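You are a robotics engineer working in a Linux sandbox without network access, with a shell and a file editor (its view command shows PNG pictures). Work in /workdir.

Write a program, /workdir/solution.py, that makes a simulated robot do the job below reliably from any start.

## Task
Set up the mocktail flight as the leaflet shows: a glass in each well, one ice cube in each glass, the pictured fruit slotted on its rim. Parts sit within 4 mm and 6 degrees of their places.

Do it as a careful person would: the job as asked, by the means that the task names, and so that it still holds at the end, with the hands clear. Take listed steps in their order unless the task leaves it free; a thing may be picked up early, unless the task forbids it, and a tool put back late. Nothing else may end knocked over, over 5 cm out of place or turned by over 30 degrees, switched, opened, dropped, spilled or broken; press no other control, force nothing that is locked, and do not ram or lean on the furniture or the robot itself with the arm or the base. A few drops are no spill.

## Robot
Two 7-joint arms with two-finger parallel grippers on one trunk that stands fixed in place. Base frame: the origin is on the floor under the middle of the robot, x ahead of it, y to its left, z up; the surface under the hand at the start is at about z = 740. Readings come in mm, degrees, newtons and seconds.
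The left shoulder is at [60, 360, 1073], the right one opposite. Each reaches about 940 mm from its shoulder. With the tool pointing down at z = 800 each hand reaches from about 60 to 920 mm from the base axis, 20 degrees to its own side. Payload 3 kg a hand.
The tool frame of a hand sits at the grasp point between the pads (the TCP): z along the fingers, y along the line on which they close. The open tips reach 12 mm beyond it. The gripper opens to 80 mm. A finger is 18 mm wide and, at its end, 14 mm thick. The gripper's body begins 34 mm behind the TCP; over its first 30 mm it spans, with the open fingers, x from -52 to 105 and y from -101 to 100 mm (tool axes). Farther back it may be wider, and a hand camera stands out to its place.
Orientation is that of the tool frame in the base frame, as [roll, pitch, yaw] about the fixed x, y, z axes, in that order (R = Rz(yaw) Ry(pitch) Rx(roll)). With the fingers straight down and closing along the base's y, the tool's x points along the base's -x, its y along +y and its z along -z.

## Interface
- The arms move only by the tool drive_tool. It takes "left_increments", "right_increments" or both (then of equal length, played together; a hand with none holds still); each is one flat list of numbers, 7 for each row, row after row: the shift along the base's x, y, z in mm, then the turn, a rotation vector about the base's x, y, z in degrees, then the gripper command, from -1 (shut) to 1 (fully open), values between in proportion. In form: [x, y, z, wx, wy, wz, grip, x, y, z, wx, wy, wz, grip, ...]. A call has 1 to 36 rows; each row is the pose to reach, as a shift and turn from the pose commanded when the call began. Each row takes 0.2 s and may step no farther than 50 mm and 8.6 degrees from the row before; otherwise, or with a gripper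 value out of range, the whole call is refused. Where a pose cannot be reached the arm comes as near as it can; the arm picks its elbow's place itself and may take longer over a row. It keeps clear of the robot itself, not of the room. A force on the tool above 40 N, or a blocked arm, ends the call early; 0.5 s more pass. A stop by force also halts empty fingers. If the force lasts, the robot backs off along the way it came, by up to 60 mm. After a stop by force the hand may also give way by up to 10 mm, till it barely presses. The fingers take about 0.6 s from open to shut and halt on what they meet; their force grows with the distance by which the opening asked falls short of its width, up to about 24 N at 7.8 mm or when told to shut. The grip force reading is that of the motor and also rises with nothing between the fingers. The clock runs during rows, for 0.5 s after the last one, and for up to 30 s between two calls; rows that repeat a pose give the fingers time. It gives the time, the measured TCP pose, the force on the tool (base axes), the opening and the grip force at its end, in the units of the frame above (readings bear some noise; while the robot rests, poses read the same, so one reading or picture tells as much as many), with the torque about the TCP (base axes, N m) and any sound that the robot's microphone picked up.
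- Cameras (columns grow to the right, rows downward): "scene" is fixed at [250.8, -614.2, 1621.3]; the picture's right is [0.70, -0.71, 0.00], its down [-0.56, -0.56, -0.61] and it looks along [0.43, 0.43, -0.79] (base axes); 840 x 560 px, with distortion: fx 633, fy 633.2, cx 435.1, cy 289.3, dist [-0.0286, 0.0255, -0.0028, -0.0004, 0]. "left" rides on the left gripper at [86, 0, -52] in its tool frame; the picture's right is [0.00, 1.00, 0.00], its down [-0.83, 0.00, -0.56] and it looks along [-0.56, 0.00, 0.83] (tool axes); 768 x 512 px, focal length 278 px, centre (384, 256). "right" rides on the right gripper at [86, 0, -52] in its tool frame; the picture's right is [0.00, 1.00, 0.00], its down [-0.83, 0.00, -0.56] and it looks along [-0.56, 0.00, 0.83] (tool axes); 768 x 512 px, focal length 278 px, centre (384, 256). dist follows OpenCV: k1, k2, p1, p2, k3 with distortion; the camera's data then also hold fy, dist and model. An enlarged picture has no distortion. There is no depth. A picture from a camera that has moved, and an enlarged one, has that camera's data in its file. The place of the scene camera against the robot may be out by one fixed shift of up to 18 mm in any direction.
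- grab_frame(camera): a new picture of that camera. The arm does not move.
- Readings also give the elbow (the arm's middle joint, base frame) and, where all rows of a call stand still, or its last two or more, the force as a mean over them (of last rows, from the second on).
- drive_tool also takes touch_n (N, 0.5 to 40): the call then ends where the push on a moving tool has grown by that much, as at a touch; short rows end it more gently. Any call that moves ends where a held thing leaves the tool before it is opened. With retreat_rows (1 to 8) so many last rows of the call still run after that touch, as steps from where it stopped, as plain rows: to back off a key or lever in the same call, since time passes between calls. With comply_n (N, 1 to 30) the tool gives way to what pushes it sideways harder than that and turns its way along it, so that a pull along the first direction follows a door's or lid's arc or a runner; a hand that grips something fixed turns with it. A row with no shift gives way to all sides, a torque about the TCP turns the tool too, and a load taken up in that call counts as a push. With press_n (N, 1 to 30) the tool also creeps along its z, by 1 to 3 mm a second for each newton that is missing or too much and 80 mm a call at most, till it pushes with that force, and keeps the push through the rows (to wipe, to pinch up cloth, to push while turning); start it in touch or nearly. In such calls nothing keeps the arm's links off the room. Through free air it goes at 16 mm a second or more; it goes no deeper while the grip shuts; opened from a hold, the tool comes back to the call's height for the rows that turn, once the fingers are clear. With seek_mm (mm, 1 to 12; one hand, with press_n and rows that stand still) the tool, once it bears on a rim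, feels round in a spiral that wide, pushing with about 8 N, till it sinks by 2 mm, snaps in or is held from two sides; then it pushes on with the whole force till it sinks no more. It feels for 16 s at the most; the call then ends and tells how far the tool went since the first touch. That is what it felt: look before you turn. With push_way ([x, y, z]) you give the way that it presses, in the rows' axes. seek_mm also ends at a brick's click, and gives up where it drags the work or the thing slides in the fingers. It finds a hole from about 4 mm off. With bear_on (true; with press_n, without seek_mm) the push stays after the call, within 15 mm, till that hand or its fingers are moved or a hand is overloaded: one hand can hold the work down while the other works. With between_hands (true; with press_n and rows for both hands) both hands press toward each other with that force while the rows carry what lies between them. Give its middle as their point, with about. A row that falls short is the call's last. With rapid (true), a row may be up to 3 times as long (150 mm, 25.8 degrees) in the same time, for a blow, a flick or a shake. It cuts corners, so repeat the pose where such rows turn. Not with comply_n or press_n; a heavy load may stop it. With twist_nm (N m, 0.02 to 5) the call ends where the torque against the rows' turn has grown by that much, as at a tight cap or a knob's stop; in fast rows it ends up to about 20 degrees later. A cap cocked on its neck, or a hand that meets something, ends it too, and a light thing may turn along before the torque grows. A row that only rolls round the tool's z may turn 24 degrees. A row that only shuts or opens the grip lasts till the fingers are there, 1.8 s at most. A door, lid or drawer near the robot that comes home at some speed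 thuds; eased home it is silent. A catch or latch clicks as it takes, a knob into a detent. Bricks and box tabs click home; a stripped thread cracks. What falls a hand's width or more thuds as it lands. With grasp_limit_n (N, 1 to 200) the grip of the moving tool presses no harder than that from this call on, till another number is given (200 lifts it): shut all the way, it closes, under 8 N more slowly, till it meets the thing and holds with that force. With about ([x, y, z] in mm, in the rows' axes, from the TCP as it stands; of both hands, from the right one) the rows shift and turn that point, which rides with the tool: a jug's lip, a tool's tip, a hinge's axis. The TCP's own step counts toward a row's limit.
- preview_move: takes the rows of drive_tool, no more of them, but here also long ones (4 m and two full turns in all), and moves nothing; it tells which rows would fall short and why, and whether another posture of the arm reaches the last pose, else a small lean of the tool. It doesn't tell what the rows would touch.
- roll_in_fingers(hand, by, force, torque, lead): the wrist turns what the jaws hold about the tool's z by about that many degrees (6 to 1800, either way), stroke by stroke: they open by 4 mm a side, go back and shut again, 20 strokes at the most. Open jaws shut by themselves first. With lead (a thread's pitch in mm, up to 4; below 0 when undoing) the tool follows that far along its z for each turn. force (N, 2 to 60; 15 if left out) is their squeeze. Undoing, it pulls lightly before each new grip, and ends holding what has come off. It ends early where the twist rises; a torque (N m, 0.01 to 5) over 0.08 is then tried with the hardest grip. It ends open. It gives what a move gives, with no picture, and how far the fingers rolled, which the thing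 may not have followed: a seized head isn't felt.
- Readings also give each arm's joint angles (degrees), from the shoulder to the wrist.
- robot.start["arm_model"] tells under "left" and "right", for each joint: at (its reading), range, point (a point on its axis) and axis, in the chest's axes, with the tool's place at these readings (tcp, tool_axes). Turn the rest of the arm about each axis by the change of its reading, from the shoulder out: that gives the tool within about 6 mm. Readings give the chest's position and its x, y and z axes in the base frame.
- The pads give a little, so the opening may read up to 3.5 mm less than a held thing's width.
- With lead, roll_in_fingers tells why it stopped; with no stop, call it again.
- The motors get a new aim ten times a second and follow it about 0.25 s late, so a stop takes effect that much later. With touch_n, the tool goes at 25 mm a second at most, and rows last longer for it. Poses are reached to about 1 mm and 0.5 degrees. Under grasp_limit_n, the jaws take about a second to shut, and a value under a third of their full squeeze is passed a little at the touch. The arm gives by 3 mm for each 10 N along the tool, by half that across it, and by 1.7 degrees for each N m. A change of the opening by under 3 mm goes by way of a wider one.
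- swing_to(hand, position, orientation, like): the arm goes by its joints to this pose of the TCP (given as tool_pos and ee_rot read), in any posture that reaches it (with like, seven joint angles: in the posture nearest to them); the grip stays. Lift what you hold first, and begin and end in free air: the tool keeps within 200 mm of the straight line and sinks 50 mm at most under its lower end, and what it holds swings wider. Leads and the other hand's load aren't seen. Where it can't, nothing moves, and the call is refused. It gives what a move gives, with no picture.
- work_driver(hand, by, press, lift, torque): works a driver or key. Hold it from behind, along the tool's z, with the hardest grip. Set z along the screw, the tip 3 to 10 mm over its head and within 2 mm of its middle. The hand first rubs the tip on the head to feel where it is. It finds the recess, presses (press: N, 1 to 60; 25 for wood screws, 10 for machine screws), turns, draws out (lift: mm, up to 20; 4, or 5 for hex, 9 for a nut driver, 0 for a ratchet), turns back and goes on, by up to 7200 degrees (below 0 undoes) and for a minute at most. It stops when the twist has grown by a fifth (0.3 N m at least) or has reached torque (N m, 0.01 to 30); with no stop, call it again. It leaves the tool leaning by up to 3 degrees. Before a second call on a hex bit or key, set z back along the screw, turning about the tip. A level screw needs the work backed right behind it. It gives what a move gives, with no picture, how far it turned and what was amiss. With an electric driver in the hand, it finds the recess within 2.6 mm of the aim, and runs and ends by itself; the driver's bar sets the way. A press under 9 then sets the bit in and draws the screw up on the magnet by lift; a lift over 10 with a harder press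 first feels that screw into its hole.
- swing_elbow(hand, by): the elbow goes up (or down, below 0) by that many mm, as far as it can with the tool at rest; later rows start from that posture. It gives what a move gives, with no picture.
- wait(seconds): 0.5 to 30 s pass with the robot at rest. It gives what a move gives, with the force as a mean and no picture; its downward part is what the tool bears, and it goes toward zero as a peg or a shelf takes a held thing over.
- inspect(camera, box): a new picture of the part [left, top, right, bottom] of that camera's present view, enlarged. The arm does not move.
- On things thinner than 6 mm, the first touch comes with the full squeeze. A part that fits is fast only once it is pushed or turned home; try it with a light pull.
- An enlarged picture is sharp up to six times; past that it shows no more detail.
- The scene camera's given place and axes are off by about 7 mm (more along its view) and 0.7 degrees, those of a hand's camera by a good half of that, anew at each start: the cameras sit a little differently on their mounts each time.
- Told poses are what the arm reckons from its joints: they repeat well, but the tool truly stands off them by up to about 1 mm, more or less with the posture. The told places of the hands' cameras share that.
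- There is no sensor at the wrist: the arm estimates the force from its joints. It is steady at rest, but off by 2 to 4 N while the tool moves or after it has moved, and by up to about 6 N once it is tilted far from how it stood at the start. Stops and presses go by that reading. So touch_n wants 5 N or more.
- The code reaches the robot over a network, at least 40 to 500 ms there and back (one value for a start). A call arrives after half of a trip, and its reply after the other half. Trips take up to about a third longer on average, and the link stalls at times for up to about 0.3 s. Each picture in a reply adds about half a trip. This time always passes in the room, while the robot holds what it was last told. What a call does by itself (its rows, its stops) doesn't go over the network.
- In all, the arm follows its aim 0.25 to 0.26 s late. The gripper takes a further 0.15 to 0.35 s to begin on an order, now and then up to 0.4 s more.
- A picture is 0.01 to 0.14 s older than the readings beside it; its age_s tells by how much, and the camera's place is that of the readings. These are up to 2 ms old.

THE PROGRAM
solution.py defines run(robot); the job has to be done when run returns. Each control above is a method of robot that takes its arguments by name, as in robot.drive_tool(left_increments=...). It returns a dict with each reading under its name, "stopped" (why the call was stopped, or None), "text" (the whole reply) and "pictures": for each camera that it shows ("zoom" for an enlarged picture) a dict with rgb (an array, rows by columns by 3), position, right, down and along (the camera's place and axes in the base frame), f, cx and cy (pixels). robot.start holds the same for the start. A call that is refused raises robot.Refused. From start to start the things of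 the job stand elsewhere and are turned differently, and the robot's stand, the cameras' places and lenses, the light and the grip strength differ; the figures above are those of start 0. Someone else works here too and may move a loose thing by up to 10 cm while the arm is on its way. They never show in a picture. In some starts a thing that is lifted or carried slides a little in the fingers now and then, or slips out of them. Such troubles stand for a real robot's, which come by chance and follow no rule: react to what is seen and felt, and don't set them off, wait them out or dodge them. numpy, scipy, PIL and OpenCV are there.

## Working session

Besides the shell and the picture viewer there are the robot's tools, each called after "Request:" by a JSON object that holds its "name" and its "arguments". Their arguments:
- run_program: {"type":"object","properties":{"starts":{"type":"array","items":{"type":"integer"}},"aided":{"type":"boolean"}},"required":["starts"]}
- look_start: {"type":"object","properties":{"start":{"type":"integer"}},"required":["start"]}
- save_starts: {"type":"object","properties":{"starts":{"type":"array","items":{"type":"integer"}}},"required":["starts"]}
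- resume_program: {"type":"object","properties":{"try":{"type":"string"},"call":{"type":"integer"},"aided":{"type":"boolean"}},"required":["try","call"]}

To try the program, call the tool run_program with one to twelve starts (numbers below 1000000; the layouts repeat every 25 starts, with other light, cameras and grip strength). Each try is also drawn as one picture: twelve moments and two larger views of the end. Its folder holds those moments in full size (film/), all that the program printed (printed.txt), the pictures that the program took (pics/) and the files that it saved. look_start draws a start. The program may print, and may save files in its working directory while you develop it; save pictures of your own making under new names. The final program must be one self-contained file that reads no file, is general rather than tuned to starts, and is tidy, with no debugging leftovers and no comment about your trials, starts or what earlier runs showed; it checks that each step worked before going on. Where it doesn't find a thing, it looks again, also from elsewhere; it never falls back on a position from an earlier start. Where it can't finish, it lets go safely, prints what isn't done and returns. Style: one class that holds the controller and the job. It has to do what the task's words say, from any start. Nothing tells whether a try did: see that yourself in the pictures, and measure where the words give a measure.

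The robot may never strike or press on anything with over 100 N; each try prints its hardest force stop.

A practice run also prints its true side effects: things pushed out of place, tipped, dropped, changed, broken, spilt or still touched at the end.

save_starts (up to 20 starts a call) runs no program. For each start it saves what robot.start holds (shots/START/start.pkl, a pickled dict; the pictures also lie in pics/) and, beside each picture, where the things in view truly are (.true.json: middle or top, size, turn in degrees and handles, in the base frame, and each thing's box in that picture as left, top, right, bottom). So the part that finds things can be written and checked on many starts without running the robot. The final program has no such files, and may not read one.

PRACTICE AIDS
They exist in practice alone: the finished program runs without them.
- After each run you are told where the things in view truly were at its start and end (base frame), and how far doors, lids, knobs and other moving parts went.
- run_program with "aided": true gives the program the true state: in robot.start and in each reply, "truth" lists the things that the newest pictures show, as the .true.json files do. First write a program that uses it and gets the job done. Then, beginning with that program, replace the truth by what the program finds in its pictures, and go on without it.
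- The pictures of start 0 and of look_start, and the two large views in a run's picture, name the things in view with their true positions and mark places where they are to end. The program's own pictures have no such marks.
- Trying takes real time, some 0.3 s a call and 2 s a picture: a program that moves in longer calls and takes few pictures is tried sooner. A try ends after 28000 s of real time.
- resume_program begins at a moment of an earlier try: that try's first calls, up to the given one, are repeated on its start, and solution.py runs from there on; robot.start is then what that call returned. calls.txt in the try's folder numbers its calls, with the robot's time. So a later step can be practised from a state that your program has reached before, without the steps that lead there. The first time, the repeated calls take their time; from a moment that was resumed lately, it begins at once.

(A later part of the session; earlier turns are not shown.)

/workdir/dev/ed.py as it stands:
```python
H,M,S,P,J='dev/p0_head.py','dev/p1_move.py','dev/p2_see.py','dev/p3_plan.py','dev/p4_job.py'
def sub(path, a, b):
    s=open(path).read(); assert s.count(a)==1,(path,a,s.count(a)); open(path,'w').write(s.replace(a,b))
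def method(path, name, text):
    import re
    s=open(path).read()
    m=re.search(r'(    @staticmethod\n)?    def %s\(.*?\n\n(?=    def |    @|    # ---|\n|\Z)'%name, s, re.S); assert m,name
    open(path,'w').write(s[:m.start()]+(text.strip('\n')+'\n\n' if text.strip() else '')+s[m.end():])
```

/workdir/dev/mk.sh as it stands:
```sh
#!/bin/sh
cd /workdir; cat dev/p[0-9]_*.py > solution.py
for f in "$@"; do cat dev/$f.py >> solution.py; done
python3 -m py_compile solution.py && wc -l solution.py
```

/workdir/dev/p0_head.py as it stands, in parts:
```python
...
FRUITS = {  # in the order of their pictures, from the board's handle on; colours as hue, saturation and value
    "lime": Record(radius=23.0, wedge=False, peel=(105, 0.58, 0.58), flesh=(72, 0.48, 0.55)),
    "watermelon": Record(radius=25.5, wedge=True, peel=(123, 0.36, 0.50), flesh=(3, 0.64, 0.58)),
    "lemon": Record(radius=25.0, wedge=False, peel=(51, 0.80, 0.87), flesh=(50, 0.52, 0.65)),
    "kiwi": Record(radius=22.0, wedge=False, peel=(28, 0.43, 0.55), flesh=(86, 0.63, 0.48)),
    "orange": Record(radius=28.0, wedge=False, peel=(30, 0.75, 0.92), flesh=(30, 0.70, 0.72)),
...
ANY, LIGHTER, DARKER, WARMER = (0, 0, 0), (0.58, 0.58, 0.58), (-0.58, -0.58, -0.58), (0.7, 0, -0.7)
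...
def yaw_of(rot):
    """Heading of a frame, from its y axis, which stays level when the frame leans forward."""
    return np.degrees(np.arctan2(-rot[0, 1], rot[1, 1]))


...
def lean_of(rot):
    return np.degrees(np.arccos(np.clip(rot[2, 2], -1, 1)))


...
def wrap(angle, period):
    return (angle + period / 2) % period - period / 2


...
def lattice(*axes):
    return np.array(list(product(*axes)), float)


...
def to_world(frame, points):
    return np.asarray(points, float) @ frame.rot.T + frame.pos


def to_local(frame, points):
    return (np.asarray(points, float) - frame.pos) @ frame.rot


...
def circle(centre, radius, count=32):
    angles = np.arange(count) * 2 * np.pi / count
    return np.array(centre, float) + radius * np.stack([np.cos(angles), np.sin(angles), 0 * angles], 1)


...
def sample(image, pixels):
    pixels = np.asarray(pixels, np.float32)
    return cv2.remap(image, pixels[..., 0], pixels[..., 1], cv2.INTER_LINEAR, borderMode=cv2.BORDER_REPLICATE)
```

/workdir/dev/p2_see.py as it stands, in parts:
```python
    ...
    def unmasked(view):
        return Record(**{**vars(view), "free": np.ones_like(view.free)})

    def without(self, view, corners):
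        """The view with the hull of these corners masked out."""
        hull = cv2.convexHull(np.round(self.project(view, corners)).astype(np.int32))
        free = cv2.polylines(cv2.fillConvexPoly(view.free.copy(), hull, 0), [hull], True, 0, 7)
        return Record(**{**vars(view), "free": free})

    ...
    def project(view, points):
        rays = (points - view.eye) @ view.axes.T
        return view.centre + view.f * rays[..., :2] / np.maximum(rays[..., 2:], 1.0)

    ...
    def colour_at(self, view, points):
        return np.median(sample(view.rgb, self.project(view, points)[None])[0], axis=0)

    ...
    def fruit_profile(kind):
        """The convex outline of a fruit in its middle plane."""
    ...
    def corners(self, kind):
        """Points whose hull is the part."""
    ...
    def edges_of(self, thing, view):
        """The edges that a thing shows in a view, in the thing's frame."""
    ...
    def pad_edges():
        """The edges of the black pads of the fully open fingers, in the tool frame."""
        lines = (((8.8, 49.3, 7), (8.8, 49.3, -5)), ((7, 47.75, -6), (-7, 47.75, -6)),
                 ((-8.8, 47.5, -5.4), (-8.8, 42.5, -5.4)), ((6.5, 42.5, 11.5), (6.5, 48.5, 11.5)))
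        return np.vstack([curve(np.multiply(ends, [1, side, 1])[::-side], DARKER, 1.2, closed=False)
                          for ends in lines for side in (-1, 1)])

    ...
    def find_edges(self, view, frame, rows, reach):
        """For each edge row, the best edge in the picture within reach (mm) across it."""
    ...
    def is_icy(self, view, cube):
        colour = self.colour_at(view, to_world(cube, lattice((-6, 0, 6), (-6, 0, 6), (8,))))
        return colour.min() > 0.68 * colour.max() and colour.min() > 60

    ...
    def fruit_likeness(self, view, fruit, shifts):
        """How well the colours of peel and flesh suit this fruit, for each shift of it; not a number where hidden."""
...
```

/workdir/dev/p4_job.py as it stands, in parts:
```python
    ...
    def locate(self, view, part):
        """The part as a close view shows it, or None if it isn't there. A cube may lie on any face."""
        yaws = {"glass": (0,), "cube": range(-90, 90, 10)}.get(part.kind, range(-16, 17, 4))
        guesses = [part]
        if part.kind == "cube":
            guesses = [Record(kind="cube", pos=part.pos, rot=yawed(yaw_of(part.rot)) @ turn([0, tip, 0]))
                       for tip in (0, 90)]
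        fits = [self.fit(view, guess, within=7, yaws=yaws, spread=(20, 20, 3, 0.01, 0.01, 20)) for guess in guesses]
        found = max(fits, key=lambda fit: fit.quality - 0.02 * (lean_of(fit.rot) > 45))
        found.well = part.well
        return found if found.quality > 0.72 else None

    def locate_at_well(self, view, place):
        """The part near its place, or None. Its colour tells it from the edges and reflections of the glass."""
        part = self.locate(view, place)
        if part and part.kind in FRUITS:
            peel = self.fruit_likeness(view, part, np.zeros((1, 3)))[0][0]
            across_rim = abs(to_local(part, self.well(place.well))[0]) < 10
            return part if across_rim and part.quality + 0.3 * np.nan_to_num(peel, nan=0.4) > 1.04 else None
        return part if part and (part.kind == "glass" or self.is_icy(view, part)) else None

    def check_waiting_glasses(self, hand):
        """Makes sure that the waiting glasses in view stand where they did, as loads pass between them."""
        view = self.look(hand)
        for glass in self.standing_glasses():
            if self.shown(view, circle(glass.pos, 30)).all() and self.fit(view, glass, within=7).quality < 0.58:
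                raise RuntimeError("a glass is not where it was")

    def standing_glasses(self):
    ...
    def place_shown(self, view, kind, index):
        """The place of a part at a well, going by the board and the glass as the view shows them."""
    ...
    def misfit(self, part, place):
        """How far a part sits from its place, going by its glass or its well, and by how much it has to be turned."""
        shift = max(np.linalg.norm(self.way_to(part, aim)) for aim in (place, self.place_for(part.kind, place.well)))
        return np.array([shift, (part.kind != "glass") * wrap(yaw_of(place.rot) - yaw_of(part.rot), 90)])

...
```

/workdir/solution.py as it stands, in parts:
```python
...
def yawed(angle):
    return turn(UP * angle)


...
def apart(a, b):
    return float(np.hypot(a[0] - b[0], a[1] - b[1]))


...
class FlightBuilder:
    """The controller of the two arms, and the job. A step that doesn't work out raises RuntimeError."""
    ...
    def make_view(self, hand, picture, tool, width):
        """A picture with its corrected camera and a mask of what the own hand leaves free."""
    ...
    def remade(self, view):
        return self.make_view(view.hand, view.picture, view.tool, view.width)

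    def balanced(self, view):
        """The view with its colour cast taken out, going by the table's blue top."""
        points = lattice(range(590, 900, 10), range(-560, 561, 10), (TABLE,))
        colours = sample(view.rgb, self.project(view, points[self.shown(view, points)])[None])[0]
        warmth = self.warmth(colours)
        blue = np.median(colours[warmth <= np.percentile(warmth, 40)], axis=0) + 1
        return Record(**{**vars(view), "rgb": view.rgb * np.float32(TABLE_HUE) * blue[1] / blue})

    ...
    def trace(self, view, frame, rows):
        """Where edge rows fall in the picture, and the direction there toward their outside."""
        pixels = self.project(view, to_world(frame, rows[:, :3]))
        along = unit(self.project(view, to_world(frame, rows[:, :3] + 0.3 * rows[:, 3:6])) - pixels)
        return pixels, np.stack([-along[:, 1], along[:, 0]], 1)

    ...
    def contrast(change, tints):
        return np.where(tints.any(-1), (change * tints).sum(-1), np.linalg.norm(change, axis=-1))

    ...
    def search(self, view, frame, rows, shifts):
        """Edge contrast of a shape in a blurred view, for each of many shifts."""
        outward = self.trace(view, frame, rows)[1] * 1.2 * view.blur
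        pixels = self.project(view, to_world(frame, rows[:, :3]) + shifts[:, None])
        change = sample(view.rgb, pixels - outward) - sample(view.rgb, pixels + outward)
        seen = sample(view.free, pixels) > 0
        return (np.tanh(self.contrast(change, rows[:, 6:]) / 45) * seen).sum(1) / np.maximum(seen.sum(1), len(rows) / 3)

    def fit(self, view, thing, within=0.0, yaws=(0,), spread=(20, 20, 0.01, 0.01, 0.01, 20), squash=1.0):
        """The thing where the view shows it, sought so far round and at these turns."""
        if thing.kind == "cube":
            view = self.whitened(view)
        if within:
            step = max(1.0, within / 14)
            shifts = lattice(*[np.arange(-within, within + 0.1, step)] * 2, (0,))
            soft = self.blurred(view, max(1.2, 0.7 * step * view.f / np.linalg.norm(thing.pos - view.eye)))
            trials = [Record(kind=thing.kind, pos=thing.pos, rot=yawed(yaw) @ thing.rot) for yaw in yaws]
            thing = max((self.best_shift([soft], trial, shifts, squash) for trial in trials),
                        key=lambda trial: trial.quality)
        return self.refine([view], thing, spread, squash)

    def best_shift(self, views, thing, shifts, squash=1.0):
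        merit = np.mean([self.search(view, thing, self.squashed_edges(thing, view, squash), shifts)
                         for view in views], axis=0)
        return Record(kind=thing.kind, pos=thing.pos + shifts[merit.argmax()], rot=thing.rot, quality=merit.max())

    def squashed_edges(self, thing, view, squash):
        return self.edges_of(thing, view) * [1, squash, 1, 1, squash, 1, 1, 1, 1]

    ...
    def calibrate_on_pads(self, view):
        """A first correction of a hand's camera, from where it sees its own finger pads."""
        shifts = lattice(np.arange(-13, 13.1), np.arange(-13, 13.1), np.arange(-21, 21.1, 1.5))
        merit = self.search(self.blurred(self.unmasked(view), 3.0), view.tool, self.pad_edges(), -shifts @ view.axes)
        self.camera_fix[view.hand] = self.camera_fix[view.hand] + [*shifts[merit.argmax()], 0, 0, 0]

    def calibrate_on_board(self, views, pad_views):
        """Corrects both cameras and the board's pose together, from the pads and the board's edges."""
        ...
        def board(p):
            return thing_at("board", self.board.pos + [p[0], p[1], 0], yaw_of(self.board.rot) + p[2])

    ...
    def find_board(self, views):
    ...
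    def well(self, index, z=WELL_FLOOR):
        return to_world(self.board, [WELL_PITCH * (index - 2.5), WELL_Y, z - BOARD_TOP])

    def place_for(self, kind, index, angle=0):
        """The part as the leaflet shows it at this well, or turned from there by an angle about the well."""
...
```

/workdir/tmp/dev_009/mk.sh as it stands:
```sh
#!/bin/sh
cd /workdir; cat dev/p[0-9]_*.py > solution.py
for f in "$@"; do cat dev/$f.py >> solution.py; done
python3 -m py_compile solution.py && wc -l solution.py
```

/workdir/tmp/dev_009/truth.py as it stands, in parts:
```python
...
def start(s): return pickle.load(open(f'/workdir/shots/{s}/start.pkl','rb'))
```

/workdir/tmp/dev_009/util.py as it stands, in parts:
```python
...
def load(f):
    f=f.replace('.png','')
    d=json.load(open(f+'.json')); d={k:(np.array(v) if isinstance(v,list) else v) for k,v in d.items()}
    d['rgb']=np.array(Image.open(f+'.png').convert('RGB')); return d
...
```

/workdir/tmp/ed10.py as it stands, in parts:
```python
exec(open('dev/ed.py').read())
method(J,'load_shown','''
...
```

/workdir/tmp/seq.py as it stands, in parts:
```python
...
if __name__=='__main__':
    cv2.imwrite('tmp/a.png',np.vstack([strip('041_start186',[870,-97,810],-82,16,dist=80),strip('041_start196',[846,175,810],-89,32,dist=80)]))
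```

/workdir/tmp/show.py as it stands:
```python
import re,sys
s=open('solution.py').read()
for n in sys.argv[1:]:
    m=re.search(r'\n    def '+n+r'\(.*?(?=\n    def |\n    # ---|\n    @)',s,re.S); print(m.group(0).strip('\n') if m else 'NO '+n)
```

```bash
cd /workdir && python tmp/show.py free_fins resting_places cheapest is_near known_parts note_parts note_strays missing wanted forget pick_up grasp put_down find_stray | cut -c5-
```

```text
def free_fins(self, kind):
    places = [thing_at(kind, at_height(to_world(self.rack, [x, y, 0]), FIN_TOP), yaw_of(self.rack.rot))
              for x in (-36, -18, 0, 18, 36) for y in FIN_YS if self.rack]
    return [place for place in places
            if all(apart(place.pos, other.pos) > 30 for other in self.loose if other.kind != kind)]
def resting_places(self, part, blocks):
    """Free places where the part can stand for a while: on the table, or for a fruit on the rack."""
    if part.kind in FRUITS:
        return self.free_fins(part.kind)
    half = self.width_of(part.kind) / 2
    spots = self.free_spots(blocks, half + 16, half + 55)[:14]
    return [thing_at(part.kind, spot - UP * self.corners(part.kind)[:, 2].min()) for spot in spots]
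def cheapest(plans):
    best = min(plans, key=lambda plan: plan.cost, default=Record(cost=np.inf))
    if best.cost == np.inf:
        raise RuntimeError("no hand has room and reach for it")
    return best
def is_near(self, part, points, gap):
    return self.clearance(points, np.array([self.block_of(part)])) < gap
def known_parts(self, but=None):
    placed = [self.place_for(*key) for key in self.placed if not (but and key == (but.kind, but.well))]
    return [part for part in self.loose if part is not but] + placed
def note_parts(self, views):
    self.find_furnishings(views)
    glasses = [self.well(index) for kind, index in self.placed if kind == "glass"]
    found = [part for part in self.find_glasses(views) + self.find_cubes(views) + self.find_fruits(views)
             if all(apart(part.pos, glass) > 30 for glass in glasses)]
    self.loose = [part for kind in KINDS
                  for part in [part for part in found if part.kind == kind][:self.wanted(kind)]]
def note_strays(self, views, kinds):
    for kind in self.missing():
        mouth = self.well(list(FRUITS).index(kind), WELL_FLOOR + GLASS_HEIGHT) if kind in FRUITS else None
        if kind in kinds and kind != "cube" and (stray := self.find_stray(views, kind, mouth)):
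            self.loose.append(stray)
            self.astray.add(kind)
def missing(self):
    return [kind for kind in KINDS if len(self.waiting(kind)) < self.wanted(kind)]
def wanted(self, kind):
    return (1 if kind in FRUITS else 6) - sum(other == kind for other, _ in self.placed)
def forget(self, part):
    self.loose = [other for other in self.loose if other is not part]
def pick_up(self, part, grip):
    self.grasp(part, grip)
    self.forget(part)
    if part.kind in FRUITS:
        self.placed.discard((part.kind, part.well))
    self.move(grip.hand, self.aim[grip.hand].pos + 36 * UP, step=8)
def grasp(self, part, grip):
    hand, kind, found = grip.hand, part.kind, self.approach(part, grip)
    heading = grip.heading + (kind != "glass") * wrap(yaw_of(found.rot) - yaw_of(part.rot), 90)
    rot = tool_rot(heading, grip.tilt)
    self.set_opening(hand, grip.opening)
    self.move(hand, at_height(found.pos, self.block_of(found)[6] + 20), rot, step=8)
    self.move(hand, found.pos + grip.rise * UP, rot, step=5, touch_n=9)
    self.shut_on(hand, kind, self.width_of(kind))
    gripped = thing_at(kind, found.pos - (found.pos - self.tool(hand).pos) @ rot[:, 1] * rot[:, 1], heading)
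    gripped.well = part.well
    self.held[hand], self.way_back[hand] = seen_from(self.tool(hand), gripped), (gripped, grip)
def put_down(self, place, grip):
    """Seats the held part, beginning over its place."""
    for _ in range(3):
        view = self.look_at_load(grip.hand)
        if place.well is not None:
            place = self.place_shown(view, place.kind, place.well)
        if self.lower(place, grip):
            if place.well is not None:
                self.placed.add((place.kind, place.well))
            self.let_go(grip.hand)
            return
        self.move(grip.hand, *self.over(place, grip), step=8)
    raise RuntimeError("it does not go down into its place")
def find_stray(self, views, kind, likely=None):
    """A lying glass or a fruit, at a likely point or wherever else it has come to be, or None."""
    spots = [likely] * (likely is not None) + list(self.strange_spots(views, kind)[:12 if kind == "glass" else 3])
    fits = []
    for spot in spots:
        fits.append(self.fit_stray(views, kind, spot))
        if kind in FRUITS:
            fits[-1].quality *= 0.4 + 0.45 * self.flesh_share(views, fits[-1])
        if fits[-1].quality > 0.72:
            break
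    return max((fit for fit in fits if fit.quality > 0.5), key=lambda fit: fit.quality, default=None)
```

```bash
cd /workdir && cat > tmp/mkset.py <<'EOF'
import os; os.environ['OMP_NUM_THREADS']='1'
import sys,glob,json,pickle,cv2,numpy as np
sys.path.insert(0,'.')
import solution as S
from multiprocessing import Pool
B={174:(844,60,-97),175:(838,-40,82),176:(848,88,-99),177:(809,46,-92),178:(841,144,-81),179:(866,-115,85),180:(800,-13,-90),181:(838,-46,91),182:(851,8,-98),183:(841,-23,101),184:(831,97,-80),185:(854,151,-87),
186:(840,-9,-82),187:(846,17,-86),188:(851,-10,-91),189:(833,-67,-90),190:(850,28,-89),191:(842,47,-82),192:(860,-14,94),193:(838,-102,-93),194:(841,108,-91),195:(831,12,-91),196:(866,85,91),197:(843,-76,-93)}
def num(f): return int(f.split('/')[-1].split('_')[0])
def builder(s):
    return S.FlightBuilder(S.Record(start=pickle.load(open(f'shots/{s}/start.pkl','rb'))))
def pose(b,f,hand):
    c=json.load(open(f)); R=np.array([c['right'],c['down'],c['along']]).T
    rot=R@b.mount[hand].rot.T; return c,S.Record(pos=np.array(c['position'])-rot@b.mount[hand].pos,rot=rot)
def view(b,f,hand):
    c,t=pose(b,f,hand); c['rgb']=cv2.imread(f[:-4]+'png')[...,::-1].copy(); return b.make_view(hand,c,t,80.)
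def hand_of(b,f):
    c=json.load(open(f)); return min(S.SIDE,key=lambda h:abs(c['f']-b.zf[h]))
def one(s):
    cv2.setNumThreads(1)
    b=builder(s); fs=sorted(glob.glob(f'runs/04[01]_start{s}/pics/*.json'),key=num); fs=[f for f in fs if num(f)>0]
    pads=[];b.zf={}
    for f,h in zip(fs[:2],S.SIDE):
        pads.append(view(b,f,h)); b.calibrate_on_pads(pads[-1]); b.zf[h]=pads[-1].f
    views=[b.balanced(view(b,f,'left' if 'left' in f else 'right')) for f in fs[2:12]]
    b.board=b.find_board(views); b.calibrate_on_board(views,[b.remade(v) for v in pads])
    x,y,a=B[s]; b.board=S.Record(**{**vars(b.board),'pos':np.array([x+37.6*np.cos(np.radians(a)),y+37.6*np.sin(np.radians(a)),b.board.pos[2]]),'rot':S.yawed(a)})
    out=[]
    for f in fs[12:]:
        if 'zoom' not in f: continue
        c=json.load(open(f))
        if c['along'][2]>-0.997: continue
        for i,k in enumerate(S.FRUITS):
            for kind in (k,'cube'):
                if S.apart(np.array(c['position']),b.place_for(kind,i).pos)<9:
                    out.append(dict(s=s,f=f,n=num(f),hand=hand_of(b,f),i=i,kind=k,pos=kind==k,fix=b.camera_fix,board=b.board))
    return out,b.zf
if __name__=='__main__':
    with Pool(2) as p: r=p.map(one,list(B))
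    D=sum([x[0] for x in r],[]); pickle.dump(D,open('tmp/set.pkl','wb')); print(len(D),sum(d['pos'] for d in D),[round(abs(x[1]['left']-x[1]['right']),1) for x in r])
EOF
time python tmp/mkset.py
```

```text
704 319 [0.0, 0.0, 0.0, 0.0, 0.0, 0.0, 0.0, 0.0, 0.0, 0.0, 0.0, 0.0, 0.0, 0.0, 0.0, 0.0, 0.0, 0.0, 0.0, 0.0, 0.0, 0.0, 0.0, 0.0]
real	0m26.343s
user	0m47.880s
sys	0m1.318s
```

```bash
cd /workdir && cat > tmp/ev1.py <<'EOF'
exec(open('tmp/mkset.py').read().split("if __name__")[0])
D=pickle.load(open('tmp/set.pkl','rb'))
bs={}
def prep(d):
    cv2.setNumThreads(1)
    b=bs.get(d['s']) or bs.setdefault(d['s'],builder(d['s'])); b.camera_fix=d['fix']; b.board=d['board']
    best=None
    for h in S.SIDE:
        v=view(b,d['f'],h); e=b.find_edges(b.unmasked(v),v.tool,b.pad_edges(),1.1)
        fit=b.fit(v,d['board'],7,spread=(9,9,3,.01,.01,2))
        sc=e.close.mean()+fit.quality*0.5-S.apart(fit.pos,d['board'].pos)/30
        if best is None or sc>best[0]: best=(sc,h,fit)
    d=dict(d,hand=best[1],board=best[2]); b.board=d['board']; v=view(b,d['f'],d['hand'])
    pl=b.place_for(d['kind'],d['i']); r=[]
    for gain in (1,1.6,2.5):
        w=S.Record(**{**vars(v),'rgb':v.rgb*np.float32(gain)})
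        p=b.fit(w,pl,within=7,yaws=range(-16,17,4),spread=(20,20,3,.01,.01,20))
        r.append((p.quality,np.nan_to_num(b.fruit_likeness(v,p,np.zeros((1,3)))[0][0],nan=.4),np.nan_to_num(b.fruit_likeness(b.balanced(v),p,np.zeros((1,3)))[0][0],nan=.4),S.apart(p.pos,pl.pos),S.wrap(S.yaw_of(p.rot)-S.yaw_of(pl.rot),180)))
    d['r']=np.array(r); return d
if __name__=='__main__':
    with Pool(2) as p: D=p.map(prep,D,chunksize=20)
    pickle.dump(D,open('tmp/set2.pkl','wb'))
    np.set_printoptions(precision=2,suppress=True,linewidth=200)
    for pos in (True,False):
        L=sorted([d for d in D if d['pos']==pos],key=lambda d:(d['r'][0,0]+.3*d['r'][0,1])*(1 if pos else -1))
        for d in L[:26 if pos else 12]: print(pos,d['s'],d['n'],d['kind'],d['r'][0],d['r'][1:,0])
EOF
time python tmp/ev1.py
```

```text
True 197 657 lime [  0.56   0.     0.     6.75 -12.34] [0.69 0.77]
True 186 785 kiwi [0.72 0.35 0.16 4.13 6.65] [0.8  0.73]
True 196 1025 kiwi [ 0.72  0.39  0.4   4.91 -8.42] [0.92 0.8 ]
True 186 787 kiwi [0.75 0.34 0.16 4.15 6.6 ] [0.81 0.69]
True 196 861 kiwi [ 0.67  0.62  0.55  4.62 -0.57] [0.7 0.7]
True 196 733 kiwi [0.72 0.53 0.49 5.23 0.63] [0.77 0.83]
True 196 811 kiwi [ 0.7   0.6   0.55  4.68 -0.08] [0.69 0.75]
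True 196 760 kiwi [ 0.72  0.62  0.59  4.66 -0.82] [0.73 0.73]
True 196 634 kiwi [ 0.75  0.66  0.58  6.29 -0.73] [0.83 0.98]
True 196 919 kiwi [ 0.78  0.63  0.61  5.39 -8.5 ] [0.84 0.88]
True 189 683 pineapple [0.99 0.11 0.82 0.5  0.38] [0.99 0.99]
True 196 684 kiwi [ 0.81  0.68  0.66  6.15 -2.06] [0.89 1.  ]
True 189 604 pineapple [ 0.99  0.11  0.86  1.   -0.15] [1. 1.]
True 196 1027 kiwi [ 0.8   0.75  0.71  6.73 -8.24] [0.8  0.81]
True 196 687 kiwi [ 0.83  0.65  0.62  6.14 -1.22] [0.81 0.81]
True 189 710 pineapple [0.99 0.13 0.86 0.45 0.72] [0.99 0.99]
True 196 999 kiwi [ 0.83  0.67  0.63  6.76 -8.9 ] [0.86 0.88]
True 189 763 pineapple [0.99 0.15 0.87 0.79 0.18] [0.99 0.99]
True 189 631 pineapple [ 1.    0.11  0.87  0.62 -0.15] [1. 1.]
True 189 737 pineapple [0.99 0.16 0.88 0.44 0.76] [0.99 0.99]
True 189 585 kiwi [1.   0.24 0.04 1.94 1.17] [1. 1.]
True 189 797 kiwi [1.   0.24 0.01 1.95 1.14] [1. 1.]
True 175 501 watermelon [0.94 0.55 0.72 0.86 0.13] [0.94 0.97]
True 187 387 watermelon [1.   0.37 0.17 0.14 0.09] [1. 1.]
True 187 508 lemon [ 1.    0.38  0.33  1.27 -1.16] [1. 1.]
True 182 625 orange [0.94 0.59 0.59 0.32 0.01] [0.94 0.94]
False 196 368 kiwi [ 0.86  0.51  0.47  9.31 16.56] [0.81 0.83]
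False 174 113 kiwi [  0.83   0.58   0.02  10.48 -14.43] [0.88 0.88]
False 181 140 kiwi [ 0.8   0.67  0.61  7.73 -0.09] [0.86 0.8 ]
False 196 382 kiwi [ 0.83  0.54  0.46  4.28 15.84] [0.83 0.92]
False 190 439 kiwi [ 0.81  0.58  0.19  3.7  15.84] [0.83 0.84]
False 181 253 kiwi [ 0.8   0.58  0.51  7.6  -9.78] [0.84 0.84]
False 190 467 kiwi [0.81 0.48 0.24 6.58 4.43] [0.86 0.8 ]
False 176 115 kiwi [  0.83   0.4    0.27   4.03 -12.65] [0.8  0.84]
False 192 157 kiwi [ 0.78  0.55  0.52  3.86 15.68] [0.95 0.86]
False 176 482 kiwi [ 0.84  0.33  0.12 10.35 17.84] [0.88 0.88]
False 184 476 kiwi [ 0.77  0.54  0.27  8.3  -9.26] [0.81 0.81]
False 180 340 kiwi [ 0.75  0.59  0.56  7.11 11.93] [0.78 0.73]
real	1m5.585s
user	1m56.524s
sys	0m8.388s
```

```bash
cd /workdir && cat > tmp/ev2.py <<'EOF'
exec(open('tmp/mkset.py').read().split("if __name__")[0])
D=pickle.load(open('tmp/set2.pkl','rb'))
bs={}
def load(d):
    cv2.setNumThreads(1)
    b=bs.get(d['s']) or bs.setdefault(d['s'],builder(d['s'])); b.camera_fix=d['fix']; b.board=d['board']
    return b,view(b,d['f'],d['hand']),b.place_for(d['kind'],d['i'])
def crop(b,v,pl,things,label,half=130):
    im=np.ascontiguousarray(v.rgb[...,::-1].clip(0,255).astype(np.uint8))
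    for t,col in things:
        for p in b.project(v,S.to_world(t,b.edges_of(t,v)[:,:3])): cv2.circle(im,tuple(int(x) for x in p.round()),1,col,-1)
    c=b.project(v,pl.pos[None])[0]
    im=cv2.resize(cv2.getRectSubPix(im,(2*half,int(1.4*half)),(float(c[0]),float(c[1]))),(480,336)); cv2.putText(im,label,(4,20),0,0.55,(0,255,255),2); return im
def tile(ims,path='tmp/a.png',n=4):
    ims=ims+[ims[0]*0]*(-len(ims)%n); cv2.imwrite(path,np.vstack([np.hstack(ims[i:i+n]) for i in range(0,len(ims),n)]))
if __name__=='__main__':
    ims=[]
    for d in D:
        if d['s']==196 and d['kind']=='kiwi' and d['pos']:
            b,v,pl=load(d)
            fs=[b.fit(v,pl,within=w,yaws=range(-16,17,4),spread=(20,20,3,.01,.01,20)) for w in (7,3)]
            print(d['n'],d['hand'],round(d['board'].quality,2),[(round(f.quality,2),S.to_local(pl,f.pos).round(1)) for f in fs])
            if d['n'] in (634,733,811,1025): ims.append(crop(b,v,pl,list(zip(fs,[(0,0,255),(0,255,0)])),str(d['n'])))
    tile(ims)
EOF
python tmp/ev2.py; python tmp/show.py search best_shift approach spot | cut -c5-
```

```text
634 left 0.81 [(np.float64(0.75), array([ 2. , -6. ,  2.1])), (np.float64(0.98), array([ 1.7,  0. , -4.9]))]
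684 left 0.83 [(np.float64(0.81), array([ 1.3, -6. ,  2.2])), (np.float64(1.0), array([ 1.6,  0. , -4.7]))]
687 left 0.82 [(np.float64(0.83), array([ 1.8, -5.9,  1.7])), (np.float64(1.0), array([ 1.7, -0. , -5.2]))]
733 left 0.83 [(np.float64(0.72), array([ 2.4, -4.6, -1.4])), (np.float64(0.94), array([ 1.4,  3. , -2.2]))]
760 left 0.82 [(np.float64(0.72), array([ 2. , -4.2,  0.4])), (np.float64(0.69), array([ 2. , -3.8,  3. ]))]
809 left 0.86 [(np.float64(0.89), array([ 1.3,  3. , -1.7])), (np.float64(1.0), array([ 1.6,  2.3, -6.9]))]
811 left 0.84 [(np.float64(0.7), array([ 2.1, -4.2,  1.5])), (np.float64(0.78), array([ 2.1, -3.9,  3.7]))]
861 left 0.82 [(np.float64(0.67), array([ 1.7, -4.3,  0.4])), (np.float64(0.8), array([ 2.2, -3.7,  4. ]))]
919 left 0.83 [(np.float64(0.78), array([ 4.1, -3.5, -1.7])), (np.float64(0.83), array([-3.1, -3.4, -1.2]))]
999 left 0.82 [(np.float64(0.83), array([ 5.3, -4.2, -5.3])), (np.float64(0.78), array([-2.5, -3.3,  3.1]))]
1025 left 0.81 [(np.float64(0.72), array([-3.1, -3.8, -1.1])), (np.float64(0.73), array([-3.1, -3.8, -1.2]))]
1027 left 0.83 [(np.float64(0.8), array([ 5.4, -4. , -1.2])), (np.float64(0.81), array([-3.3, -4.2, -1.3]))]
1052 left 0.83 [(np.float64(0.94), array([ 1.2, -0.4, -6.7])), (np.float64(0.94), array([ 1.2, -0.4, -6.7]))]
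def search(self, view, frame, rows, shifts):
    """Edge contrast of a shape in a blurred view, for each of many shifts."""
    outward = self.trace(view, frame, rows)[1] * 1.2 * view.blur
    pixels = self.project(view, to_world(frame, rows[:, :3]) + shifts[:, None])
    change = sample(view.rgb, pixels - outward) - sample(view.rgb, pixels + outward)
    seen = sample(view.free, pixels) > 0
    return (np.tanh(self.contrast(change, rows[:, 6:]) / 45) * seen).sum(1) / np.maximum(seen.sum(1), len(rows) / 3)
def best_shift(self, views, thing, shifts, squash=1.0):
    merit = np.mean([self.search(view, thing, self.squashed_edges(thing, view, squash), shifts)
                     for view in views], axis=0)
    return Record(kind=thing.kind, pos=thing.pos + shifts[merit.argmax()], rot=thing.rot, quality=merit.max())
def approach(self, part, grip):
    """Goes over the part and looks at it once more."""
    hand = grip.hand
    self.go_to(hand, at_height(part.pos, self.cruise(hand)), tool_rot(grip.heading, grip.tilt),
               self.width_of(part.kind) + 26)
    found = self.spot(hand, part)
    if part.kind == "cube":
        self.move(hand, found.pos + 48 * UP, step=15)
        found = self.spot(hand, found)
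    if len(self.standing_glasses()) > 1:
        self.check_waiting_glasses(hand)
    return found
def spot(self, hand, part):
    found = self.locate(self.look(hand, at=part.pos), part)
    if not found:
        raise RuntimeError(f"the {part.kind} is not where it was")
    return found
```

View /workdir/tmp/a.png

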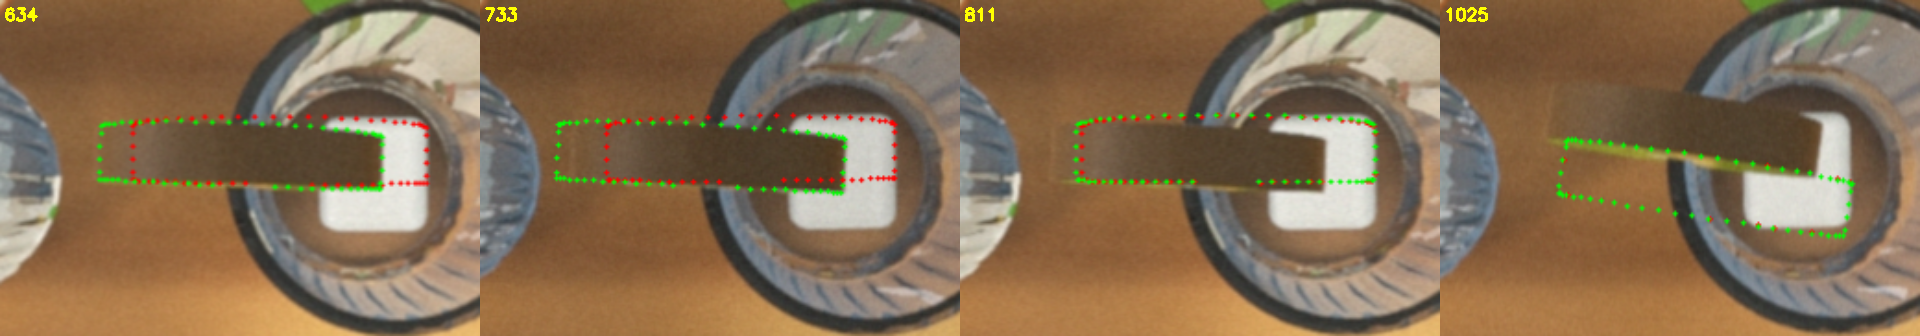

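```bash
cd /workdir && mkdir -p bak7 && cp dev/p*.py solution.py bak7/ && grep -n "DARKER" dev/p0_head.py; python - <<'EOF'
exec(open('dev/ed.py').read())
method(S,'search','''    def search(self, view, frame, rows, shifts, tint=ANY):
        """Edge contrast of a shape in a blurred view, for each of many shifts."""
        outward = self.trace(view, frame, rows)[1] * 1.2 * view.blur
        pixels = self.project(view, to_world(frame, rows[:, :3]) + shifts[:, None])
        change = sample(view.rgb, pixels - outward) - sample(view.rgb, pixels + outward)
        seen = sample(view.free, pixels) > 0
        strength = np.tanh(self.contrast(change, rows[:, 6:] + tint) / 45)
        return (strength * seen).sum(1) / np.maximum(seen.sum(1), len(rows) / 3)
''')
sub(S,'spread=(20, 20, 0.01, 0.01, 0.01, 20), squash=1.0):\n        """The thing where the view shows it, sought so far round and at these turns."""','spread=(20, 20, 0.01, 0.01, 0.01, 20), squash=1.0, tint=ANY):\n        """The thing where the view shows it, sought so far round, at these turns and by this tint."""')
sub(S,'self.best_shift([soft], trial, shifts, squash) for trial','self.best_shift([soft], trial, shifts, squash, tint) for trial')
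sub(S,'def best_shift(self, views, thing, shifts, squash=1.0):','def best_shift(self, views, thing, shifts, squash=1.0, tint=ANY):')
sub(S,'self.squashed_edges(thing, view, squash), shifts)\n','self.squashed_edges(thing, view, squash), shifts, tint)\n')
EOF
sh dev/mk.sh; cat > tmp/ev3.py <<'EOF'
exec(open('tmp/ev2.py').read().split("if __name__=='__main__':\n    ims")[0])
def ev(d):
    b,v,pl=load(d); r=[]; bal=b.balanced(v)
    for t in (S.ANY,S.DARKER,(0,0,-1.5)):
        p=b.fit(v,pl,within=7,yaws=range(-16,17,4),spread=(20,20,3,.01,.01,20),tint=t)
        pe=[np.nan_to_num(b.fruit_likeness(w,p,np.zeros((1,3)))[0][0],nan=.4) for w in (v,bal)]
        r.append((p.quality,*pe,*S.to_local(pl,p.pos)[:2],S.wrap(S.yaw_of(p.rot)-S.yaw_of(pl.rot),180),S.to_local(p,b.well(d['i']))[0]))
    return dict(d,r=np.array(r))
if __name__=='__main__':
    with Pool(2) as p: D=p.map(ev,D,chunksize=20)
    pickle.dump(D,open('tmp/set3.pkl','wb'))
    np.set_printoptions(precision=2,suppress=True,linewidth=200)
    def best(d,ks=(0,1)): return d['r'][max(ks,key=lambda k:d['r'][k,0])]
    def sc(r): return r[0]+.3*max(r[1:3])
    for pos in (True,False):
        L=sorted([d for d in D if d['pos']==pos],key=lambda d:sc(best(d))*(1 if pos else -1))
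        for d in L[:14]: print(pos,d['s'],d['n'],d['kind'],round(sc(best(d)),2),best(d),d['r'][:,0])
EOF
time python tmp/ev3.py
```

```text
60:ANY, LIGHTER, DARKER, WARMER = (0, 0, 0), (0.58, 0.58, 0.58), (-0.58, -0.58, -0.58), (0.7, 0, -0.7)
2077 solution.py
True 197 657 lime 0.56 [  0.56   0.     0.     6.74  -0.17 -12.34 -11.63] [0.56 0.56 0.56]
True 186 785 kiwi 0.82 [ 0.72  0.35  0.16 -2.56  3.24  6.65  4.88] [0.72 0.41 0.5 ]
True 186 787 kiwi 0.85 [ 0.75  0.34  0.16 -2.64  3.21  6.6   4.94] [0.75 0.52 0.5 ]
True 196 1025 kiwi 1.05 [ 0.81  0.77  0.78  6.04  0.75 -9.11 -2.14] [0.72 0.81 0.97]
True 189 585 kiwi 1.07 [ 1.    0.24  0.04  0.64 -1.83  1.17 -0.12] [1. 1. 1.]
True 189 797 kiwi 1.07 [ 1.    0.24  0.01  0.66 -1.84  1.14 -0.15] [1.   1.   0.98]
True 196 999 kiwi 1.11 [ 0.88  0.77  0.75  5.65  0.86 -8.07 -2.19] [0.83 0.88 0.91]
True 187 387 watermelon 1.11 [ 1.    0.37  0.17  0.13 -0.03  0.09 -0.1 ] [1. 1. 1.]
True 187 508 lemon 1.11 [ 1.    0.38  0.33  0.65 -1.09 -1.16 -1.15] [1.   0.52 1.  ]
True 187 506 watermelon 1.12 [ 1.    0.39  0.17  0.13 -0.08  0.16 -0.06] [1. 1. 1.]
True 186 851 kiwi 1.13 [ 0.86  0.89  0.   -0.78 -1.48  1.91  1.61] [0.86 0.86 0.86]
True 196 919 kiwi 1.13 [ 0.91  0.76  0.74  5.06  1.61 -7.71 -1.66] [0.78 0.91 0.88]
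True 181 469 orange 1.14 [ 1.    0.45  0.45  1.64  1.02 -0.32 -1.51] [1.   0.67 1.  ]
True 193 511 orange 1.14 [ 0.98  0.54  0.5   1.76 -0.3   0.33 -1.62] [0.98 0.74 0.97]
False 176 524 kiwi 1.06 [ 0.91  0.5   0.49  8.51 -6.57  5.5  -5.59] [0.73 0.91 0.77]
False 196 382 kiwi 1.05 [ 0.89  0.52  0.45  1.05  4.23  3.66 -2.81] [0.83 0.89 0.89]
False 190 145 kiwi 1.03 [ 0.86  0.57  0.24 -3.95  1.86 12.89  8.65] [0.77 0.86 0.86]
False 176 115 kiwi 1.01 [ 0.86  0.52  0.4   8.33 -6.31  5.04 -5.69] [0.83 0.86 0.86]
False 196 368 kiwi 1.01 [  0.86   0.51   0.47   7.58   5.4   16.56 -15.47] [0.86 0.75 0.75]
False 190 480 kiwi 1.0 [ 0.89  0.38  0.12  0.83 -5.75  2.31  0.34] [0.77 0.89 0.8 ]
False 174 113 kiwi 1.0 [  0.83   0.58   0.02   8.12  -6.63 -14.43 -15.35] [0.83 0.75 0.75]
False 181 140 kiwi 1.0 [ 0.8   0.67  0.61 -7.42 -2.18 -0.09  7.45] [0.8  0.78 0.78]
False 192 157 kiwi 0.99 [  0.81   0.6    0.53  -5.52  -7.33 -15.14   9.53] [0.78 0.81 0.72]
False 174 381 kiwi 0.99 [ 0.83  0.54  0.15  8.03 -8.09  8.67 -3.19] [0.66 0.83 0.62]
False 190 439 kiwi 0.99 [ 0.81  0.58  0.19 -3.66  0.57 15.84  9.75] [0.81 0.75 0.8 ]
False 181 253 kiwi 0.97 [  0.83   0.48   0.37   2.77   6.35 -17.5    6.3 ] [0.8  0.83 0.83]
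False 190 467 kiwi 0.96 [ 0.81  0.48  0.24 -6.55  0.63  4.43  8.29] [0.81 0.62 0.77]
False 176 482 kiwi 0.94 [ 0.84  0.33  0.12 -5.48 -8.78 17.84 15.07] [0.84 0.75 0.75]
real	0m29.921s
user	0m56.421s
sys	0m1.468s
```

```bash
cd /workdir && cat > tmp/ev4.py <<'EOF'
exec(open('tmp/ev2.py').read().split("if __name__=='__main__':\n    ims")[0])
def rough(b,v,p):
    top=b.fruit_profile(p.kind)[:,2].max()
    c=np.array([b.colour_at(v,S.to_world(p,S.lattice((-1.5,0,1.5),(y,),(top-2,)))) for y in range(-10,11)])
    return np.linalg.norm(c[2:]-c[:-2],axis=1).max()/np.linalg.norm(c.mean(0))
def ev(d):
    b,v,pl=load(d); bal=b.balanced(v); rs=[]
    for ang in ((0,) if d['pos'] or d['kind'] not in ('kiwi','pineapple') else range(0,360,54)):
        pl=b.place_for(d['kind'],d['i'],ang)
        p=max([b.fit(v,pl,within=7,yaws=range(-16,17,4),spread=(20,20,3,.01,.01,20),tint=t) for t in (S.ANY,(0,0,-1.5))],key=lambda p:p.quality)
        pe=[np.nan_to_num(b.fruit_likeness(w,p,np.zeros((1,3)))[0][0],nan=.4) for w in (v,bal)]
        rs.append((rough(b,v,p),p.quality,*pe,ang))
    d=dict(d,r=np.array(min(rs)))
    if d['pos']:
        w=b.without(v,S.to_world(p,b.corners(p.kind)))
        try:
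            place=b.place_shown(w,'cube',d['i']); c=b.locate(w,place)
            d['c']=None if not c else np.array([c.quality,c.seen,*b.misfit(c,place),S.lean_of(c.rot)]); d['cube']=c
        except RuntimeError as e: d['c']=None
    return d
if __name__=='__main__':
    with Pool(2) as p: D=p.map(ev,D,chunksize=20)
    pickle.dump(D,open('tmp/set4.pkl','wb'))
    np.set_printoptions(precision=2,suppress=True,linewidth=200)
    for pos in (True,False):
        L=sorted([d for d in D if d['pos']==pos],key=lambda d:d['r'][0]*(-1 if pos else 1))
        for d in L[:9]: print(pos,d['s'],d['n'],d['kind'],d['r'])
    L=[d for d in D if d['pos']]
    print('no cube',[(d['s'],d['n'],d['kind'][:3]) for d in L if d['c'] is None])
    for d in L:
        if d['c'] is not None and (d['c'][2]>3.2 or abs(d['c'][3])>3.2): print(d['s'],d['n'],d['kind'],d['c'])
EOF
time python tmp/ev4.py; python tmp/show.py colour_at
```

```text
True 186 787 kiwi [0.92 0.75 0.34 0.16 0.  ]
True 186 785 kiwi [0.91 0.72 0.35 0.16 0.  ]
True 197 657 lime [0.75 0.56 0.   0.   0.  ]
True 187 464 kiwi [0.21 1.   0.67 0.11 0.  ]
True 181 420 kiwi [0.21 1.   0.77 0.64 0.  ]
True 187 406 lime [0.2  1.   0.49 0.67 0.  ]
True 187 504 lime [0.2  1.   0.5  0.69 0.  ]
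True 187 511 kiwi [0.19 1.   0.65 0.01 0.  ]
True 177 544 kiwi [0.18 1.   0.82 0.77 0.  ]
False 186 458 kiwi [  0.02   0.62   0.65   0.24 162.  ]
False 185 171 kiwi [  0.02   0.69   0.65   0.04 162.  ]
False 187 113 kiwi [  0.02   0.56   0.53   0.11 216.  ]
False 178 238 lime [0.03 0.62 0.   0.   0.  ]
False 178 164 kiwi [0.03 0.61 0.61 0.   0.  ]
False 193 144 kiwi [  0.03   0.7    0.7    0.06 162.  ]
False 186 137 kiwi [0.03 0.78 0.69 0.24 0.  ]
False 176 183 lemon [0.03 0.89 0.07 0.   0.  ]
False 186 160 kiwi [  0.04   0.53   0.64   0.27 162.  ]
no cube []
176 752 orange [1.   0.59 1.33 3.37 0.  ]
176 782 orange [1.   0.6  1.25 3.48 0.  ]
177 496 orange [ 1.    0.72  1.86 -3.37  0.  ]
177 535 pineapple [ 1.    0.71  1.38 -3.65  0.  ]
177 546 orange [ 1.    0.6   1.49 -3.31  0.  ]
177 549 pineapple [ 1.    0.73  1.35 -3.74  0.  ]
184 579 lemon [1.   0.85 3.23 0.11 0.  ]
184 640 orange [1.   0.5  0.8  4.32 0.  ]
184 685 lemon [0.98 0.85 3.33 0.65 0.  ]
184 691 orange [1.   0.55 0.83 4.07 0.  ]
186 785 kiwi [  0.89   0.49   4.81 -26.38  90.  ]
186 787 kiwi [  0.84   0.49   4.97 -27.96  90.  ]
186 851 kiwi [ 1.    0.74  2.53 -8.35  0.  ]
186 898 kiwi [ 1.    0.85  2.56 -8.48  0.  ]
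190 698 orange [ 1.    0.42  3.29 -0.26  0.  ]
190 745 kiwi [ 0.98  0.81  3.39 -0.47  0.  ]
190 749 orange [ 1.    0.44  3.25 -0.18  0.  ]
195 625 orange [ 1.    0.69  3.58 -0.24  0.  ]
195 676 orange [ 1.    0.69  3.61 -0.2   0.  ]
    def colour_at(self, view, points):
        return np.median(sample(view.rgb, self.project(view, points)[None])[0], axis=0)
real	0m55.629s
user	1m46.246s
sys	0m2.889s
```

```bash
cd /workdir && python - <<'EOF'
exec(open('dev/ed.py').read())
sub(H,'(-0.58, -0.58, -0.58), (0.7, 0, -0.7)\n','(-0.58, -0.58, -0.58), (0.7, 0, -0.7)\nLESS_BLUE = (0, 0, -1.5)\n')
sub(J,'''        fits = [self.fit(view, guess, within=7, yaws=yaws, spread=(20, 20, 3, 0.01, 0.01, 20)) for guess in guesses]
''','''        tints = (ANY, LESS_BLUE) if part.kind in FRUITS and part.well is not None else (ANY,)
        fits = [self.fit(view, guess, within=7, yaws=yaws, spread=(20, 20, 3, 0.01, 0.01, 20), tint=tint)
                for guess, tint in product(guesses, tints)]
''')
sub(J,'''"""The part as a close view shows it, or None if it isn't there. A cube may lie on any face."""''','''"""The part as a close view shows it, or None if it isn't there.

        A cube may lie on any face. A fruit on a rim is told from the cube under it by being less blue.
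        """''')
method(J,'locate_at_well','''    def locate_at_well(self, view, place):
        """The part near its place, or None. Its colour tells it from the edges and reflections of the glass."""
        part = self.locate(view, place)
        if part and part.kind in FRUITS:
            peel = max(self.fruit_likeness(seen, part, np.zeros((1, 3)))[0][0] for seen in (view, self.balanced(view)))
            across_rim = abs(to_local(part, self.well(place.well))[0]) < 10 and self.hides_rim(view, part)
            return part if across_rim and part.quality + 0.3 * np.nan_to_num(peel, nan=0.4) > 1.02 else None
        return part if part and (part.kind == "glass" or self.is_icy(view, part)) else None

    def hides_rim(self, view, fruit):
        """Whether the peel runs on evenly where the rim passes under the fruit."""
        top = self.fruit_profile(fruit.kind)[:, 2].max() - 2
        colours = np.array([self.colour_at(view, to_world(fruit, lattice((-1.5, 0, 1.5), (y,), (top,))))
                            for y in range(-10, 11)])
        return np.linalg.norm(colours[2:] - colours[:-2], axis=1).max() < 0.35 * np.linalg.norm(colours.mean(0))
''')
EOF
sh dev/mk.sh; cat > tmp/ev5.py <<'EOF'
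exec(open('tmp/ev2.py').read().split("if __name__=='__main__':\n    ims")[0])
def ev(d):
    b,v,pl=load(d); rs=[]
    angles=sorted(range(-180,180,18),key=abs)
    if not d['pos'] and d['kind'] not in('kiwi',): angles=[0,angles[d['n']%19+1],angles[(d['n']+7)%19+1]]
    for ang in angles:
        pl=b.place_for(d['kind'],d['i'],ang); p=b.locate(v,pl)
        if not p: continue
        pe=np.nan_to_num(max(b.fruit_likeness(w,p,np.zeros((1,3)))[0][0] for w in (v,b.balanced(v))),nan=.4)
        if abs(S.to_local(p,b.well(d['i']))[0])<10 and b.hides_rim(v,p):
            rs.append((p.quality+.3*pe,p.quality,pe,ang,S.apart(p.pos,b.well(d['i']))))
            if d['pos'] and rs[-1][0]>1.02: break
    return dict(d,r=np.array(max(rs,default=(0,0,0,0,0))))
if __name__=='__main__':
    with Pool(2) as p: D=p.map(ev,D,chunksize=10)
    np.set_printoptions(precision=2,suppress=True,linewidth=200)
    for pos in (True,False):
        L=sorted([d for d in D if d['pos']==pos],key=lambda d:d['r'][0]*(1 if pos else -1))
        for d in L[:8]: print(pos,d['s'],d['n'],d['kind'],d['r'])
    print([(d['s'],d['n'],d['r']) for d in D if d['pos'] and d['r'][3]])
    r=[d['r'][4] for d in D if d['pos'] and d['r'][0]]; print(min(r),max(r))
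EOF
time python tmp/ev5.py
```

```text
2090 solution.py
True 197 657 lime [0 0 0 0 0]
True 189 585 kiwi [ 1.07  1.    0.24  0.   25.24]
True 189 797 kiwi [ 1.07  1.    0.24  0.   25.25]
True 196 919 kiwi [ 1.1   0.88  0.74  0.   25.48]
True 187 387 watermelon [ 1.11  1.    0.37  0.   23.43]
True 187 508 lemon [ 1.11  1.    0.38  0.   24.5 ]
True 187 506 watermelon [ 1.12  1.    0.39  0.   23.48]
True 196 809 kiwi [ 1.12  0.89  0.76  0.   26.46]
False 175 140 kiwi [  1.04   0.8    0.81 -18.    34.62]
False 179 142 kiwi [  1.03   0.83   0.68 -18.    33.5 ]
False 190 467 kiwi [ 0.99  0.83  0.53 18.   28.71]
False 174 113 kiwi [  0.98   0.8    0.61 -18.    32.44]
False 176 482 kiwi [ 0.98  0.83  0.5  18.   29.94]
False 196 138 kiwi [  0.97   0.78   0.64 -36.    33.38]
False 196 336 kiwi [  0.96   0.82   0.47 -90.    30.46]
False 190 417 kiwi [   0.95    0.77    0.62 -162.     32.49]
[(186, 785, array([ 1.22,  0.95,  0.9 , 18.  , 22.28])), (186, 787, array([ 1.24,  0.97,  0.91, 18.  , 22.3 ])), (196, 733, array([  1.16,   0.94,   0.74, -18.  ,  26.44])), (196, 760, array([  1.2 ,   0.95,   0.82, -18.  ,  25.7 ])), (196, 811, array([  1.18,   0.94,   0.8 , -18.  ,  27.04])), (196, 861, array([  1.14,   0.91,   0.78, -18.  ,  26.65]))]
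21.58115410638387 27.040612613475897
real	1m4.130s
user	2m4.304s
sys	0m2.330s
```

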